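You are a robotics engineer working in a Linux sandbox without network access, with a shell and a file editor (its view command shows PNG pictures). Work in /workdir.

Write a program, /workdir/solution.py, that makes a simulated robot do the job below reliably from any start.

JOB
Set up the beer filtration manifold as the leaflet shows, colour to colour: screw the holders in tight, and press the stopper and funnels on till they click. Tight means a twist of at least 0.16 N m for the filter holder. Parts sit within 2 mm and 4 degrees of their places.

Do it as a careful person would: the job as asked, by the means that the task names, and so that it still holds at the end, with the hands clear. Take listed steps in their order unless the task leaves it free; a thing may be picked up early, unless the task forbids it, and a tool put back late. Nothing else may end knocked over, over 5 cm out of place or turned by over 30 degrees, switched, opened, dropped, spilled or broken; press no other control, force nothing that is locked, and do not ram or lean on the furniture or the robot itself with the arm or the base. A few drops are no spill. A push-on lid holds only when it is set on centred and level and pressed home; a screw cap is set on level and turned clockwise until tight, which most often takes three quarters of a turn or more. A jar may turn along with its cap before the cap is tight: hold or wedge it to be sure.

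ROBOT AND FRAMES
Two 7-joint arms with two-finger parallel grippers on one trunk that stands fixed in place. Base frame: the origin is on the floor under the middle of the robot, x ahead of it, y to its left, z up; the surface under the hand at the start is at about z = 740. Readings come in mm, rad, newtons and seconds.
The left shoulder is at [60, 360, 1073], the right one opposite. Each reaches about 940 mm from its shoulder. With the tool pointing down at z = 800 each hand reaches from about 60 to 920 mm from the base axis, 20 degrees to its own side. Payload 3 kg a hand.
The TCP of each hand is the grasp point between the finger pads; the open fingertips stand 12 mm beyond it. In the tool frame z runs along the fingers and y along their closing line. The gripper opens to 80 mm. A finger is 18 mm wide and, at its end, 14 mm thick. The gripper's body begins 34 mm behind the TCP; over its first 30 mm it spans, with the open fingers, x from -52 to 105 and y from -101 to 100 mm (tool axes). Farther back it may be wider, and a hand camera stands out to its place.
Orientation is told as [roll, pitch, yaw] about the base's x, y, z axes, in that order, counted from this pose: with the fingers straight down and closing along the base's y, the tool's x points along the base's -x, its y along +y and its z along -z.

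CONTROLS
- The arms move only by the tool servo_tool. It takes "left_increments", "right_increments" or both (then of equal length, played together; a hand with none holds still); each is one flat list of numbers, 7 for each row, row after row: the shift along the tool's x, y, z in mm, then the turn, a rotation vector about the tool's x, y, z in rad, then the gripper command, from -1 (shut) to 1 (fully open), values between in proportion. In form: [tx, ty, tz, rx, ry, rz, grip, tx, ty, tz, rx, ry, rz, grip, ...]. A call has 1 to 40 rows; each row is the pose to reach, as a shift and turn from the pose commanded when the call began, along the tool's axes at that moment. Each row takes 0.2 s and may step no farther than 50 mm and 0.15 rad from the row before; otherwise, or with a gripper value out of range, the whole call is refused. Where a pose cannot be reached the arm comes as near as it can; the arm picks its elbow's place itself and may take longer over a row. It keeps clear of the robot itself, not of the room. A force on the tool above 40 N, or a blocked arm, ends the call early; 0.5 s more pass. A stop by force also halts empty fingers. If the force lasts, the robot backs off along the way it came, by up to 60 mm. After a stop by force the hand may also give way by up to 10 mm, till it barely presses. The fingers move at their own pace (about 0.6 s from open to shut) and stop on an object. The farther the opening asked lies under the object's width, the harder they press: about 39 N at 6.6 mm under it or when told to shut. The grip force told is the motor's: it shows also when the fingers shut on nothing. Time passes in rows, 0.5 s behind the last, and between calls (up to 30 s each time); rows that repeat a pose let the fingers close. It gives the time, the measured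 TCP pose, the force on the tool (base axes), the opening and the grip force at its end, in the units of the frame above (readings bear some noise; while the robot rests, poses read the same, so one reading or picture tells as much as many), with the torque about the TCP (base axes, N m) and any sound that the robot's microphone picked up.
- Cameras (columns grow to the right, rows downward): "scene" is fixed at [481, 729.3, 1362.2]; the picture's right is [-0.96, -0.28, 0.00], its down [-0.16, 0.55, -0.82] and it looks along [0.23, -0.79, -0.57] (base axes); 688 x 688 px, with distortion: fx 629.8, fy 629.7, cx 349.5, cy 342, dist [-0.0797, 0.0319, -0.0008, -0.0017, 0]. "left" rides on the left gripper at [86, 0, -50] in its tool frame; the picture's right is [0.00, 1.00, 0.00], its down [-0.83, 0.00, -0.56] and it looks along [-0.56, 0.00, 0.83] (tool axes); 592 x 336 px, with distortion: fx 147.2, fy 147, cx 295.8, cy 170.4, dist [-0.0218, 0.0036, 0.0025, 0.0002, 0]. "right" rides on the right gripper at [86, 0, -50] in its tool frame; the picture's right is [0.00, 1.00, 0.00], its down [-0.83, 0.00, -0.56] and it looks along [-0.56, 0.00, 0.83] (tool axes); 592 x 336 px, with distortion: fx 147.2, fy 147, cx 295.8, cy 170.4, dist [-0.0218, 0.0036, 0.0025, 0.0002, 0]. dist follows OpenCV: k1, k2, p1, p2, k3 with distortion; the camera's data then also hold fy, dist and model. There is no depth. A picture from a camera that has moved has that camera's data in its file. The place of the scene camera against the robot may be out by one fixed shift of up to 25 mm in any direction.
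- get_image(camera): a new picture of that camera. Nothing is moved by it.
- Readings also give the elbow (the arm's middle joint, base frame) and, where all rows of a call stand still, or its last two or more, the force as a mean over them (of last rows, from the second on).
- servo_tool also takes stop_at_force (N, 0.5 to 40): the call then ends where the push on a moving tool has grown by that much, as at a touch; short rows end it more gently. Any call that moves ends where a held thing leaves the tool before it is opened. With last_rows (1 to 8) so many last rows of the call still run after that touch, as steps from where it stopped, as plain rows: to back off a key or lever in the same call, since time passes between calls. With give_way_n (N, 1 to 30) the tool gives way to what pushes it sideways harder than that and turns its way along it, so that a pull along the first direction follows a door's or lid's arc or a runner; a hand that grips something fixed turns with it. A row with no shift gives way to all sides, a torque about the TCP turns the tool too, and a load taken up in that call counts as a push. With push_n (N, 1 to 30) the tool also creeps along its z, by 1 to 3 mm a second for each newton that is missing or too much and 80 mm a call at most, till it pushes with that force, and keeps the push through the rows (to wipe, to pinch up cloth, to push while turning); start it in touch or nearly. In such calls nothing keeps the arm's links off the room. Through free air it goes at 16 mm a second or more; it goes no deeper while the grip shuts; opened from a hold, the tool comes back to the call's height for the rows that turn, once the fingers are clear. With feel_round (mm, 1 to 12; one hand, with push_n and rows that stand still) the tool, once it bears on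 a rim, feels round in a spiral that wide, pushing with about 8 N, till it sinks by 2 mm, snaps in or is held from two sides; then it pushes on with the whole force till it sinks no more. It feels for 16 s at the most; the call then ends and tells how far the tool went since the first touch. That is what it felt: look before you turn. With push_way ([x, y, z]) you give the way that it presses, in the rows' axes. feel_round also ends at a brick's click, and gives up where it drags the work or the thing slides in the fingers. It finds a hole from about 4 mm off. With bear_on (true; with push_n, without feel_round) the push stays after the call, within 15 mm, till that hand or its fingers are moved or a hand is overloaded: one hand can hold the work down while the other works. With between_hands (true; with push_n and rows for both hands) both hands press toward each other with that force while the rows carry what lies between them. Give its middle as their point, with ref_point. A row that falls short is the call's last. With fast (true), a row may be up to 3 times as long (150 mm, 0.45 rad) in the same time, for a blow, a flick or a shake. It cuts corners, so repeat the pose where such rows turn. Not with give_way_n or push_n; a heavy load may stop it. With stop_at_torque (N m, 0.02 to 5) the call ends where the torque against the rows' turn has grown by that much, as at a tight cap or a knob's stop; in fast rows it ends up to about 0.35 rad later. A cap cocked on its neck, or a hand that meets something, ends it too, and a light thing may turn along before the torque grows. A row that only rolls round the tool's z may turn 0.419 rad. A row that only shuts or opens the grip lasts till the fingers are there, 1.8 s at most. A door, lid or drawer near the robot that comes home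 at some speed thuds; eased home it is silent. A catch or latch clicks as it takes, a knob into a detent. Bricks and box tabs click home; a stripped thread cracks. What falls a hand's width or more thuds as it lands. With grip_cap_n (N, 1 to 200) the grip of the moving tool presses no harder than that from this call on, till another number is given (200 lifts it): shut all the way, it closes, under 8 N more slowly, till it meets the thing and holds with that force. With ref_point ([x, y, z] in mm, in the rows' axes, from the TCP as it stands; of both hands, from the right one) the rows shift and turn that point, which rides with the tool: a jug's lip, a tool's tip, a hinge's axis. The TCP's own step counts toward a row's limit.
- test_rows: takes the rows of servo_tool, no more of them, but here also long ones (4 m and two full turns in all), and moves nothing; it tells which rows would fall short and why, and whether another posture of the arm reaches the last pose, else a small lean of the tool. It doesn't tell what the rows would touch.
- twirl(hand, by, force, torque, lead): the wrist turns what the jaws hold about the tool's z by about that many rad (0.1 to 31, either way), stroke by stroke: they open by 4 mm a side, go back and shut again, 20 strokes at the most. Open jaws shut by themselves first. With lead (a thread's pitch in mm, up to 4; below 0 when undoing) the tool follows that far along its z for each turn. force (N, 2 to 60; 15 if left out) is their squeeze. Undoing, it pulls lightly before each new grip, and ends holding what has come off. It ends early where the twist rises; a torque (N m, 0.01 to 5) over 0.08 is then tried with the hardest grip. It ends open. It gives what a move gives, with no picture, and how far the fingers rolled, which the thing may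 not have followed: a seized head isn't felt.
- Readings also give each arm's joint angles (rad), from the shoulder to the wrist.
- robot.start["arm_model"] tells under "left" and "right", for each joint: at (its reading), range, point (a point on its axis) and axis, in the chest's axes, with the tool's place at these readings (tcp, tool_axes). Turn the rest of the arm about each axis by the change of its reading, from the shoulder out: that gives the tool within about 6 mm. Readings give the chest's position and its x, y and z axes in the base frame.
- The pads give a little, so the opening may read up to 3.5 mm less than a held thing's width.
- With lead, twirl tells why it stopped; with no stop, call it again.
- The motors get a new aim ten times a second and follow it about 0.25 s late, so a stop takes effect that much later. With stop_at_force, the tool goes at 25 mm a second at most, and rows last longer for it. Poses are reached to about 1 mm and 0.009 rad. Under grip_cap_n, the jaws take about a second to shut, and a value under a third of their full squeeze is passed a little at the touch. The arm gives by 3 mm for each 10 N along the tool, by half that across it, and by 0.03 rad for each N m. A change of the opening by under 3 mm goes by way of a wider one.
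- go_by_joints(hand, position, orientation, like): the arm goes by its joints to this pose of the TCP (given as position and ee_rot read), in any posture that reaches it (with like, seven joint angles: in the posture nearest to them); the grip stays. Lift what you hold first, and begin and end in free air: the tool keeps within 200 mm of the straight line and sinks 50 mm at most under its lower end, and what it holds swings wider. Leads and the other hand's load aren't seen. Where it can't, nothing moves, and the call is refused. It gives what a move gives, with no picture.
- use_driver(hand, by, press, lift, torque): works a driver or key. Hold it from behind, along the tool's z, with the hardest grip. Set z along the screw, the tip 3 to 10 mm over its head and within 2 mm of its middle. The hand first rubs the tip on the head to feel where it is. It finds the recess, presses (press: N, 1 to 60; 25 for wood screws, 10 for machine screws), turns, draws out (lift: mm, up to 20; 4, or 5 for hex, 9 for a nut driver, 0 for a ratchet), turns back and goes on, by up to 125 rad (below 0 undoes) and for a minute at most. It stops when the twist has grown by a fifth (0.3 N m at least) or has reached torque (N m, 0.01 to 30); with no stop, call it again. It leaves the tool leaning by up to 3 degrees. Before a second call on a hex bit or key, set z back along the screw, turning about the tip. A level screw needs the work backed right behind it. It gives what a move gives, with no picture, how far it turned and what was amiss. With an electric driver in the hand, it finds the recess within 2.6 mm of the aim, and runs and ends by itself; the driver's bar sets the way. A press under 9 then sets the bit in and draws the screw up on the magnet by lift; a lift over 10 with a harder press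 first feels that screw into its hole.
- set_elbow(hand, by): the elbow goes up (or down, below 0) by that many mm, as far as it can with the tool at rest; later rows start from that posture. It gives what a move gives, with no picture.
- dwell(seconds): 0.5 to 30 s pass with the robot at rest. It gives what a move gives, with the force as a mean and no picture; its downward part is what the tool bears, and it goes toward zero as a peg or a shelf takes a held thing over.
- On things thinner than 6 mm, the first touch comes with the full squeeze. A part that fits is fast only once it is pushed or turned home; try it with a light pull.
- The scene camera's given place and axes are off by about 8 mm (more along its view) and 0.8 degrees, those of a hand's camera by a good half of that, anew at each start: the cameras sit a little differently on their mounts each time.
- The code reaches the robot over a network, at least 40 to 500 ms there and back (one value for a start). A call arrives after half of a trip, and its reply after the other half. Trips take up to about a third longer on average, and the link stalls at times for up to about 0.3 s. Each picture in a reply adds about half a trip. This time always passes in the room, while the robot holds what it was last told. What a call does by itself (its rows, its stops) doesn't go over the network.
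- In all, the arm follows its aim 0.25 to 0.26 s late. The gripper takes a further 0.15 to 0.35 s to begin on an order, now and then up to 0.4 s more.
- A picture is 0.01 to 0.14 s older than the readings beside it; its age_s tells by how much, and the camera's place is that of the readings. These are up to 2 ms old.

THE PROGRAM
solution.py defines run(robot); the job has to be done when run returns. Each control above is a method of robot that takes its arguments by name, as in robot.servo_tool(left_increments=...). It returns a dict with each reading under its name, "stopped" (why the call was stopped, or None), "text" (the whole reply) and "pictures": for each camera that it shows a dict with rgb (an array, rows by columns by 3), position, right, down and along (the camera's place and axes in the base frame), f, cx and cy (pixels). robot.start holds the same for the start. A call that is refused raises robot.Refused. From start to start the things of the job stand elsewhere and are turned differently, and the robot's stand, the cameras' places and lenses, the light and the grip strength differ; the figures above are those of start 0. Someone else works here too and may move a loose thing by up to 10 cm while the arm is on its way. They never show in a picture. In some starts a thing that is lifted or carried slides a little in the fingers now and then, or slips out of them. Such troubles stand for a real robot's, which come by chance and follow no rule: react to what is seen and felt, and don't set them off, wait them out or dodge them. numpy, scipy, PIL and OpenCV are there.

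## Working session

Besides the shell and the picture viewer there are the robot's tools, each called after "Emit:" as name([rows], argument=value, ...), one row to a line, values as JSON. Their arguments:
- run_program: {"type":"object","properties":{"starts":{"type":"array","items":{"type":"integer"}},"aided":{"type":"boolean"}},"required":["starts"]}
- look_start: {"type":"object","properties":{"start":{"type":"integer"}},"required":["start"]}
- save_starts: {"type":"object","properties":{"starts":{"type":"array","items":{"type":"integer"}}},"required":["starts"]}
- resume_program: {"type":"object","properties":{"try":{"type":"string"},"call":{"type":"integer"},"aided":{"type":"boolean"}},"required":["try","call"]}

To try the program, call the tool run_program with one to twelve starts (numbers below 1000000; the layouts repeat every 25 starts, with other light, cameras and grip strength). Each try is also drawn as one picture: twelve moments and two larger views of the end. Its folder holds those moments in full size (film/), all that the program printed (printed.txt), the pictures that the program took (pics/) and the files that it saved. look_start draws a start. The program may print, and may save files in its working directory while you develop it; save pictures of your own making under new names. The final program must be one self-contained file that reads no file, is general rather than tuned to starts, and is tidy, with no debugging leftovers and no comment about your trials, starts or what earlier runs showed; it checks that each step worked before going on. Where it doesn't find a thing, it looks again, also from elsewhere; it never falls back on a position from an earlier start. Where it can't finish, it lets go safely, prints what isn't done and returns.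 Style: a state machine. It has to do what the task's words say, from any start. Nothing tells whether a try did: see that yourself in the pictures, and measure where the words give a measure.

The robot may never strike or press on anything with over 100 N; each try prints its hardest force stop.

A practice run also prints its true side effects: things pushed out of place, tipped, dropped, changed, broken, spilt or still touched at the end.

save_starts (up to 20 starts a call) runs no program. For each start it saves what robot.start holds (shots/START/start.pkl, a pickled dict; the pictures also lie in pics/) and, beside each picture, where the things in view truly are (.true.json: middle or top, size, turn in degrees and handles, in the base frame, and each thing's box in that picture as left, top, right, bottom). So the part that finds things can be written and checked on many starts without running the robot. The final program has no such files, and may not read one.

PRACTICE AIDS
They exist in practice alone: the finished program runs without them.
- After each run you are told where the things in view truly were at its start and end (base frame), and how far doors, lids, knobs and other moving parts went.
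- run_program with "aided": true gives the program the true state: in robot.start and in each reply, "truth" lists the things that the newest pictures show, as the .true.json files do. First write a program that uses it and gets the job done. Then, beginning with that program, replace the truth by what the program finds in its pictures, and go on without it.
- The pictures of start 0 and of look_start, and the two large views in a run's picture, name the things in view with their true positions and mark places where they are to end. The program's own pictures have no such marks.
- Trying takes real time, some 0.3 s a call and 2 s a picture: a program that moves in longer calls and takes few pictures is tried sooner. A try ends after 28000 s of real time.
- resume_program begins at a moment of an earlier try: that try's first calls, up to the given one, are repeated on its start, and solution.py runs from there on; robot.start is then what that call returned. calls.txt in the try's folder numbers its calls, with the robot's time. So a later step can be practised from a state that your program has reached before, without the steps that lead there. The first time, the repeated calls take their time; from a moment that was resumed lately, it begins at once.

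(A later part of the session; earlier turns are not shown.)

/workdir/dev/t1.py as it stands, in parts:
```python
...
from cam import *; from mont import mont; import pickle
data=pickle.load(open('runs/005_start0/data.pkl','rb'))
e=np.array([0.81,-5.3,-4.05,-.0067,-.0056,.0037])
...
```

Emit:
run_program(starts=[200,202,204,205,208,213,216,218,221,224])

```text
start 200: the program ran to its end; ended at 1051 s after 387 calls; force stops 0; side effects: none; picture: runs/033_start200/film.png
truly, at the start (base frame, mm): sintered disc middle [748.0, -336.0, 757.0], turned -89.0 degrees; gasket ring middle [678.0, -338.0, 755.0], turned -89.0 degrees; funnel lid middle [615.0, -72.0, 752.0], turned -107.0 degrees; sintered disc middle [749.0, -420.0, 757.0], turned -89.0 degrees; gasket ring middle [679.0, -422.0, 755.0], turned -89.0 degrees; funnel lid middle [519.0, -6.0, 752.0], turned 151.0 degrees; filter holder middle [717.0, 335.0, 769.0], turned -95.0 degrees; filter funnel middle [865.0, 295.0, 779.0], turned -142.0 degrees; filter holder middle [709.0, 245.0, 769.0], turned -95.0 degrees; filter funnel middle [599.0, 115.0, 779.0], turned 15.0 degrees; rubber stopper middle [513.0, -175.0, 755.0], turned 64.0 degrees; socket block middle [713.0, 290.0, 752.0], turned -95.0 degrees; drying board middle [713.0, -379.0, 746.0], turned -89.0 degrees; air filter middle [565.0, 545.0, 769.0], turned -90.0 degrees
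truly, at the end (base frame, mm): funnel lid middle [711.0, -155.0, 917.0], turned -110.0 degrees; funnel lid middle [710.0, 35.0, 917.0], turned 160.0 degrees; filter holder middle [710.0, 35.0, 817.0], turned -96.0 degrees; filter funnel middle [710.0, 35.0, 872.0], turned -151.0 degrees; filter holder middle [710.0, -155.0, 817.0], turned -105.0 degrees; filter funnel middle [710.0, -155.0, 872.0], turned 6.0 degrees; rubber stopper middle [710.0, -60.0, 813.0], turned 65.0 degrees; air filter middle [565.0, 545.0, 769.0], turned -90.0 degrees; air filter middle [565.0, 600.0, 769.0], turned -90.0 degrees; spacer sleeve middle [565.0, 645.0, 762.0], turned -90.0 degrees; peg board middle [565.0, 670.0, 749.0], turned -90.0 degrees; impeller middle [565.0, 705.0, 755.0], turned -90.0 degrees; hose plug middle [506.0, -758.0, 748.0], turned 0.0 degrees; stirrer motor middle [680.0, 570.0, 778.0], turned -90.0 degrees; port stopper middle [680.0, 670.0, 772.0], turned -90.0 degrees; hose plug middle [566.0, -798.0, 748.0], turned 0.0 degrees
The manifold is set up.

start 202: the program ran to its end; ended at 946 s after 416 calls; force stops 0; side effects: none; picture: runs/033_start202/film.png
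truly, at the start (base frame, mm): sintered disc middle [830.0, -245.0, 757.0], turned -121.0 degrees; gasket ring middle [770.0, -209.0, 755.0], turned -121.0 degrees; funnel lid middle [600.0, 114.0, 752.0], turned -101.0 degrees; sintered disc middle [786.0, -317.0, 757.0], turned -121.0 degrees; gasket ring middle [726.0, -280.0, 755.0], turned -121.0 degrees; funnel lid middle [514.0, -241.0, 752.0], turned -65.0 degrees; filter holder middle [673.0, 408.0, 769.0], turned -69.0 degrees; filter funnel middle [496.0, 3.0, 779.0], turned 57.0 degrees; filter holder middle [705.0, 324.0, 769.0], turned -69.0 degrees; filter funnel middle [752.0, -3.0, 779.0], turned -54.0 degrees; rubber stopper middle [444.0, 81.0, 755.0], turned 97.0 degrees; socket block middle [689.0, 366.0, 752.0], turned -69.0 degrees; drying board middle [778.0, -263.0, 746.0], turned -121.0 degrees
truly, at the end (base frame, mm): funnel lid middle [659.0, -55.0, 917.0], turned -110.0 degrees; funnel lid middle [659.0, 135.0, 917.0], turned -56.0 degrees; filter holder middle [660.0, 135.0, 817.0], turned -70.0 degrees; filter funnel middle [660.0, 135.0, 872.0], turned 67.0 degrees; filter holder middle [660.0, -55.0, 817.0], turned -80.0 degrees; filter funnel middle [660.0, -55.0, 872.0], turned -63.0 degrees; rubber stopper middle [660.0, 40.0, 813.0], turned 97.0 degrees; air filter middle [515.0, 645.0, 769.0], turned -90.0 degrees; hose plug middle [456.0, -658.0, 748.0], turned 0.0 degrees; air filter middle [515.0, 700.0, 769.0], turned -90.0 degrees; hose plug middle [516.0, -698.0, 748.0], turned 0.0 degrees; spacer sleeve middle [515.0, 745.0, 762.0], turned -90.0 degrees; stirrer motor middle [630.0, 670.0, 778.0], turned -90.0 degrees; peg board middle [515.0, 770.0, 749.0],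 turned -90.0 degrees; impeller middle [515.0, 805.0, 755.0], turned -90.0 degrees; port stopper middle [630.0, 770.0, 772.0], turned -90.0 degrees
The manifold is set up.

start 204: the program ran to its end; ended at 922 s after 418 calls; force stops 0; side effects: none; picture: runs/033_start204/film.png
truly, at the start (base frame, mm): sintered disc middle [715.0, -195.0, 757.0], turned -82.0 degrees; gasket ring middle [646.0, -205.0, 755.0], turned -82.0 degrees; funnel lid middle [522.0, -104.0, 752.0], turned 71.0 degrees; sintered disc middle [727.0, -279.0, 757.0], turned -82.0 degrees; gasket ring middle [658.0, -288.0, 755.0], turned -82.0 degrees; funnel lid middle [406.0, -165.0, 752.0], turned -112.0 degrees; filter holder middle [559.0, 302.0, 769.0], turned -122.0 degrees; filter funnel middle [673.0, 127.0, 779.0], turned -4.0 degrees; filter holder middle [511.0, 226.0, 769.0], turned -122.0 degrees; filter funnel middle [476.0, 12.0, 779.0], turned 7.0 degrees; rubber stopper middle [444.0, -62.0, 755.0], turned -104.0 degrees; drying board middle [687.0, -242.0, 746.0], turned -82.0 degrees; socket block middle [535.0, 264.0, 752.0], turned -122.0 degrees
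truly, at the end (base frame, mm): sintered disc middle [610.0, -5.0, 841.0], turned -73.0 degrees; gasket ring middle [610.0, -5.0, 843.0], turned -82.0 degrees; funnel lid middle [609.0, -5.0, 917.0], turned 71.0 degrees; funnel lid middle [611.0, 185.0, 917.0], turned -112.0 degrees; filter holder middle [610.0, 185.0, 817.0], turned -123.0 degrees; filter funnel middle [610.0, 185.0, 872.0], turned -4.0 degrees; filter holder middle [610.0, -5.0, 817.0], turned -124.0 degrees; filter funnel middle [610.0, -5.0, 872.0], turned 7.0 degrees; rubber stopper middle [610.0, 90.0, 813.0], turned -109.0 degrees; hose plug middle [406.0, -608.0, 748.0], turned 0.0 degrees; hose plug middle [466.0, -648.0, 748.0], turned 0.0 degrees; socket block middle [535.0, 264.0, 752.0], turned -122.0 degrees
The manifold is set up.

start 205: the program ran to its end; ended at 1041 s after 387 calls; force stops 0; side effects: none; picture: runs/033_start205/film.png
truly, at the start (base frame, mm): sintered disc middle [714.0, -211.0, 757.0], turned -81.0 degrees; gasket ring middle [645.0, -223.0, 755.0], turned -81.0 degrees; funnel lid middle [468.0, -163.0, 752.0], turned 121.0 degrees; sintered disc middle [727.0, -294.0, 757.0], turned -81.0 degrees; gasket ring middle [658.0, -305.0, 755.0], turned -81.0 degrees; funnel lid middle [521.0, -289.0, 752.0], turned -25.0 degrees; filter holder middle [549.0, 390.0, 769.0], turned -84.0 degrees; filter funnel middle [566.0, 28.0, 779.0], turned -155.0 degrees; filter holder middle [557.0, 300.0, 769.0], turned -84.0 degrees; filter funnel middle [721.0, 4.0, 779.0], turned -161.0 degrees; rubber stopper middle [406.0, 226.0, 755.0], turned -157.0 degrees; drying board middle [686.0, -258.0, 746.0], turned -81.0 degrees; socket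 block middle [553.0, 345.0, 752.0], turned -84.0 degrees; manifold leaflet middle [922.0, -30.0, 873.0], turned -90.0 degrees
truly, at the end (base frame, mm): sintered disc middle [610.0, -55.0, 841.0], turned -72.0 degrees; gasket ring middle [611.0, -55.0, 843.0], turned -72.0 degrees; funnel lid middle [610.0, -55.0, 917.0], turned 130.0 degrees; funnel lid middle [609.0, 135.0, 917.0], turned -7.0 degrees; filter holder middle [610.0, 135.0, 817.0], turned -86.0 degrees; filter funnel middle [610.0, 135.0, 872.0], turned -155.0 degrees; filter holder middle [610.0, -55.0, 817.0], turned -96.0 degrees; filter funnel middle [610.0, -55.0, 872.0], turned -161.0 degrees; rubber stopper middle [610.0, 40.0, 813.0], turned -139.0 degrees; air filter middle [465.0, 645.0, 769.0], turned -90.0 degrees; hose plug middle [406.0, -658.0, 748.0], turned 0.0 degrees; air filter middle [465.0, 700.0, 769.0], turned -90.0 degrees; hose plug middle [466.0, -698.0, 748.0], turned 0.0 degrees; stirrer motor middle [580.0, 670.0, 778.0], turned -90.0 degrees; spacer sleeve middle [465.0, 745.0, 762.0], turned -90.0 degrees; socket block middle [553.0, 345.0, 752.0], turned -84.0 degrees
The manifold is set up.

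start 208: the program ran to its end; ended at 1059 s after 445 calls; force stops 0; side effects: none; picture: runs/033_start208/film.png
truly, at the start (base frame, mm): sintered disc middle [649.0, -293.0, 757.0], turned -73.0 degrees; gasket ring middle [582.0, -313.0, 755.0], turned -73.0 degrees; funnel lid middle [655.0, -80.0, 752.0], turned -178.0 degrees; sintered disc middle [673.0, -374.0, 757.0], turned -73.0 degrees; gasket ring middle [605.0, -394.0, 755.0], turned -73.0 degrees; funnel lid middle [547.0, -76.0, 752.0], turned -81.0 degrees; filter holder middle [624.0, 323.0, 769.0], turned -59.0 degrees; filter funnel middle [478.0, 313.0, 779.0], turned -133.0 degrees; filter holder middle [670.0, 245.0, 769.0], turned -59.0 degrees; filter funnel middle [426.0, 189.0, 779.0], turned 35.0 degrees; rubber stopper middle [471.0, 14.0, 755.0], turned 156.0 degrees; socket block middle [647.0, 284.0, 752.0], turned -59.0 degrees; drying board middle [627.0, -343.0, 746.0], turned -73.0 degrees; manifold leaflet middle [853.0, 73.0, 873.0], turned -96.0 degrees
truly, at the end (base frame, mm): sintered disc middle [610.0, -105.0, 841.0], turned -64.0 degrees; gasket ring middle [611.0, -105.0, 843.0], turned -65.0 degrees; funnel lid middle [609.0, 85.0, 917.0], turned -160.0 degrees; funnel lid middle [610.0, -105.0, 917.0], turned -91.0 degrees; filter holder middle [610.0, 85.0, 817.0], turned -60.0 degrees; filter funnel middle [610.0, 85.0, 872.0], turned -142.0 degrees; filter holder middle [610.0, -105.0, 817.0], turned -60.0 degrees; filter funnel middle [610.0, -105.0, 872.0], turned 27.0 degrees; rubber stopper middle [610.0, -10.0, 813.0], turned 156.0 degrees; stirrer motor middle [580.0, 620.0, 778.0], turned -90.0 degrees; hose plug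 middle [406.0, -708.0, 748.0], turned 0.0 degrees; hose plug middle [466.0, -748.0, 748.0], turned 0.0 degrees; sparger tube middle [685.0, 645.0, 829.0], turned -90.0 degrees; drying board middle [627.0, -343.0, 746.0], turned -73.0 degrees; probe rack middle [685.0, 720.0, 801.0], turned -90.0 degrees
The manifold is set up.

start 213: the program ran to its end; ended at 1177 s after 469 calls; force stops 0; side effects: none; picture: runs/033_start213/film.png
truly, at the start (base frame, mm): sintered disc middle [590.0, -310.0, 757.0], turned -109.0 degrees; gasket ring middle [523.0, -288.0, 755.0], turned -109.0 degrees; funnel lid middle [738.0, -88.0, 752.0], turned -124.0 degrees; sintered disc middle [563.0, -390.0, 757.0], turned -109.0 degrees; gasket ring middle [497.0, -367.0, 755.0], turned -109.0 degrees; funnel lid middle [574.0, -557.0, 752.0], turned 27.0 degrees; filter holder middle [640.0, 248.0, 769.0], turned -104.0 degrees; filter funnel middle [724.0, 48.0, 780.0], turned 76.0 degrees; filter holder middle [618.0, 160.0, 769.0], turned -104.0 degrees; filter funnel middle [610.0, -57.0, 779.0], turned -62.0 degrees; rubber stopper middle [604.0, -162.0, 755.0], turned -50.0 degrees; socket block middle [629.0, 204.0, 752.0], turned -104.0 degrees; drying board middle [543.0, -339.0, 746.0], turned -109.0 degrees; sparger tube middle [735.0, 545.0, 829.0], turned -90.0 degrees; stirrer motor middle [630.0, 520.0, 778.0], turned -90.0 degrees; air filter middle [515.0, 495.0, 769.0], turned -90.0 degrees
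truly, at the end (base frame, mm): funnel lid middle [661.0, -205.0, 917.0], turned 105.0 degrees; sintered disc middle [660.0, -15.0, 841.0], turned -92.0 degrees; gasket ring middle [660.0, -16.0, 843.0], turned -90.0 degrees; funnel lid middle [660.0, -15.0, 917.0], turned 114.0 degrees; filter holder middle [660.0, -15.0, 817.0], turned -86.0 degrees; filter funnel middle [660.0, -15.0, 872.0], turned 66.0 degrees; filter holder middle [660.0, -205.0, 817.0], turned -105.0 degrees; filter funnel middle [660.0, -205.0, 872.0], turned -71.0 degrees; rubber stopper middle [660.0, -110.0, 813.0], turned -50.0 degrees; air filter middle [515.0, 550.0, 769.0], turned -90.0 degrees; air filter middle [515.0, 495.0, 769.0], turned -90.0 degrees; spacer sleeve middle [515.0, 595.0, 762.0], turned -90.0 degrees; peg board middle [515.0, 620.0, 749.0], turned -90.0 degrees; impeller middle [515.0, 655.0, 755.0], turned -90.0 degrees; stirrer motor middle [630.0, 520.0, 778.0], turned -90.0 degrees; impeller middle [515.0, 735.0, 755.0], turned -90.0 degrees
carry: the right arm was stopped: stopped in row 16 (right hand): the held thing left the tool; the commanded pose is now the measured one
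The manifold is set up.

start 216: the program ran to its end; ended at 955 s after 412 calls; force stops 0; side effects: none; picture: runs/033_start216/film.png
truly, at the start (base frame, mm): sintered disc middle [643.0, -236.0, 757.0], turned -79.0 degrees; gasket ring middle [574.0, -250.0, 755.0], turned -79.0 degrees; funnel lid middle [386.0, 92.0, 752.0], turned 66.0 degrees; sintered disc middle [659.0, -319.0, 757.0], turned -79.0 degrees; gasket ring middle [590.0, -333.0, 755.0], turned -79.0 degrees; funnel lid middle [501.0, 105.0, 752.0], turned -137.0 degrees; filter holder middle [642.0, 332.0, 769.0], turned -77.0 degrees; filter funnel middle [360.0, 328.0, 779.0], turned 162.0 degrees; filter holder middle [661.0, 244.0, 769.0], turned -77.0 degrees; filter funnel middle [660.0, 62.0, 779.0], turned -169.0 degrees; rubber stopper middle [671.0, -55.0, 755.0], turned 102.0 degrees; socket block middle [651.0, 288.0, 752.0], turned -77.0 degrees; drying board middle [617.0, -285.0, 746.0], turned -79.0 degrees; manifold leaflet middle [840.0, 12.0, 873.0], turned -87.0 degrees
truly, at the end (base frame, mm): funnel lid middle [559.0, -55.0, 917.0], turned -137.0 degrees; filter holder middle [560.0, 135.0, 817.0], turned -81.0 degrees; filter funnel middle [560.0, 135.0, 872.0], turned 153.0 degrees; filter holder middle [560.0, -55.0, 817.0], turned -83.0 degrees; filter funnel middle [560.0, -55.0, 872.0], turned -179.0 degrees; rubber stopper middle [560.0, 40.0, 813.0], turned 84.0 degrees; hose plug middle [356.0, -658.0, 748.0], turned 0.0 degrees; hose plug middle [416.0, -698.0, 748.0], turned 0.0 degrees; drying board middle [617.0, -285.0, 746.0], turned -79.0 degrees
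The manifold is set up.

start 218: the program ran to its end; ended at 982 s after 410 calls; force stops 0; side effects: none; picture: runs/033_start218/film.png
truly, at the start (base frame, mm): sintered disc middle [597.0, -309.0, 757.0], turned -115.0 degrees; gasket ring middle [534.0, -280.0, 755.0], turned -115.0 degrees; funnel lid middle [473.0, -20.0, 752.0], turned -179.0 degrees; sintered disc middle [562.0, -385.0, 757.0], turned -115.0 degrees; gasket ring middle [498.0, -356.0, 755.0], turned -115.0 degrees; funnel lid middle [434.0, -109.0, 752.0], turned -151.0 degrees; filter holder middle [638.0, 374.0, 769.0], turned -77.0 degrees; filter funnel middle [406.0, 229.0, 779.0], turned 20.0 degrees; filter holder middle [659.0, 286.0, 769.0], turned -77.0 degrees; filter funnel middle [705.0, 143.0, 779.0], turned -45.0 degrees; rubber stopper middle [529.0, 178.0, 755.0], turned -16.0 degrees; drying board middle [548.0, -332.0, 746.0], turned -115.0 degrees; socket block middle [648.0, 330.0, 752.0], turned -77.0 degrees; manifold leaflet middle [904.0, 32.0, 873.0], turned -88.0 degrees; sparger tube middle [685.0, 645.0, 829.0], turned -90.0 degrees
truly, at the end (base frame, mm): funnel lid middle [609.0, -104.0, 917.0], turned 172.0 degrees; funnel lid middle [609.0, 86.0, 917.0], turned -151.0 degrees; filter holder middle [610.0, 85.0, 817.0], turned -78.0 degrees; filter funnel middle [610.0, 85.0, 872.0], turned 21.0 degrees; filter holder middle [610.0, -105.0, 817.0], turned -86.0 degrees; filter funnel middle [610.0, -105.0, 872.0], turned -54.0 degrees; rubber stopper middle [610.0, -10.0, 813.0], turned -35.0 degrees; air filter middle [465.0, 595.0, 769.0], turned -90.0 degrees; air filter middle [465.0, 650.0, 769.0], turned -90.0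 degrees; spacer sleeve middle [465.0, 695.0, 762.0], turned -90.0 degrees; hose plug middle [406.0, -708.0, 748.0], turned 0.0 degrees; stirrer motor middle [580.0, 620.0, 778.0], turned -90.0 degrees; peg board middle [465.0, 720.0, 749.0], turned -90.0 degrees; hose plug middle [466.0, -748.0, 748.0], turned 0.0 degrees; port stopper middle [580.0, 720.0, 772.0], turned -90.0 degrees; sparger tube middle [685.0, 645.0, 829.0], turned -90.0 degrees
The manifold is set up.

start 221: the program ran to its end; ended at 1130 s after 480 calls; force stops 0; side effects: none; picture: runs/033_start221/film.png
truly, at the start (base frame, mm): sintered disc middle [730.0, -257.0, 757.0], turned -112.0 degrees; gasket ring middle [665.0, -231.0, 755.0], turned -112.0 degrees; funnel lid middle [719.0, -50.0, 752.0], turned 39.0 degrees; sintered disc middle [698.0, -335.0, 757.0], turned -112.0 degrees; gasket ring middle [633.0, -309.0, 755.0], turned -112.0 degrees; funnel lid middle [487.0, -86.0, 752.0], turned 155.0 degrees; filter holder middle [573.0, 300.0, 769.0], turned -118.0 degrees; filter funnel middle [720.0, 325.0, 779.0], turned 94.0 degrees; filter holder middle [531.0, 220.0, 769.0], turned -118.0 degrees; filter funnel middle [469.0, 26.0, 779.0], turned 125.0 degrees; rubber stopper middle [716.0, 98.0, 755.0], turned -52.0 degrees; socket block middle [552.0, 260.0, 752.0], turned -118.0 degrees; drying board middle [681.0, -283.0, 746.0], turned -112.0 degrees
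truly, at the end (base frame, mm): sintered disc middle [610.0, -105.0, 841.0], turned -103.0 degrees; gasket ring middle [609.0, -105.0, 843.0], turned -103.0 degrees; funnel lid middle [609.0, -104.0, 917.0], turned 47.0 degrees; funnel lid middle [610.0, 86.0, 917.0], turned 163.0 degrees; filter holder middle [610.0, 85.0, 817.0], turned -118.0 degrees; filter funnel middle [610.0, 85.0, 872.0], turned 84.0 degrees; filter holder middle [610.0, -105.0, 817.0], turned -125.0 degrees; filter funnel middle [610.0, -105.0, 872.0], turned 125.0 degrees; rubber stopper middle [610.0, -10.0, 813.0], turned -52.0 degrees; hose plug middle [406.0, -708.0, 748.0], turned 0.0 degrees; hose plug middle [466.0, -748.0, 748.0], turned 0.0 degrees; socket block middle [552.0, 260.0, 752.0], turned -118.0 degrees
lift: the disc didn't come up
carry: the right arm was stopped: stopped in row 7 (right hand): the held thing left the tool; the commanded pose is now the measured one
The manifold is set up.

start 224: the program ran to its end; ended at 908 s after 377 calls; force stops 0; side effects: none; picture: runs/033_start224/film.png
truly, at the start (base frame, mm): sintered disc middle [540.0, -329.0, 757.0], turned -97.0 degrees; gasket ring middle [471.0, -320.0, 755.0], turned -97.0 degrees; funnel lid middle [749.0, -356.0, 752.0], turned -175.0 degrees; sintered disc middle [529.0, -413.0, 757.0], turned -97.0 degrees; gasket ring middle [460.0, -404.0, 755.0], turned -97.0 degrees; funnel lid middle [360.0, -293.0, 752.0], turned -80.0 degrees; filter holder middle [668.0, 204.0, 769.0], turned -86.0 degrees; filter funnel middle [366.0, 114.0, 779.0], turned -162.0 degrees; filter holder middle [673.0, 114.0, 769.0], turned -86.0 degrees; filter funnel middle [393.0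, 0.0, 779.0], turned -104.0 degrees; rubber stopper middle [633.0, -104.0, 755.0], turned 87.0 degrees; drying board middle [500.0, -367.0, 746.0], turned -97.0 degrees; socket block middle [671.0, 159.0, 752.0], turned -86.0 degrees; manifold leaflet middle [866.0, -26.0, 873.0], turned -91.0 degrees
truly, at the end (base frame, mm): funnel lid middle [560.0, -15.0, 917.0], turned -156.0 degrees; funnel lid middle [560.0, -205.0, 917.0], turned -80.0 degrees; filter holder middle [560.0, -15.0, 817.0], turned -92.0 degrees; filter funnel middle [560.0, -15.0, 872.0], turned -161.0 degrees; filter holder middle [560.0, -205.0, 817.0], turned -97.0 degrees; filter funnel middle [560.0, -205.0, 872.0], turned -123.0 degrees; rubber stopper middle [560.0, -110.0, 813.0], turned 87.0 degrees; stirrer motor middle [530.0, 520.0, 778.0], turned -90.0 degrees; sparger tube middle [635.0, 545.0, 829.0], turned -90.0 degrees; drying board middle [500.0, -367.0, 746.0], turned -97.0 degrees; probe rack middle [635.0, 620.0, 801.0], turned -90.0 degrees; hose plug middle [356.0, -808.0, 748.0], turned 0.0 degrees; hose plug middle [416.0, -848.0, 748.0], turned 0.0 degrees
The manifold is set up.
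```

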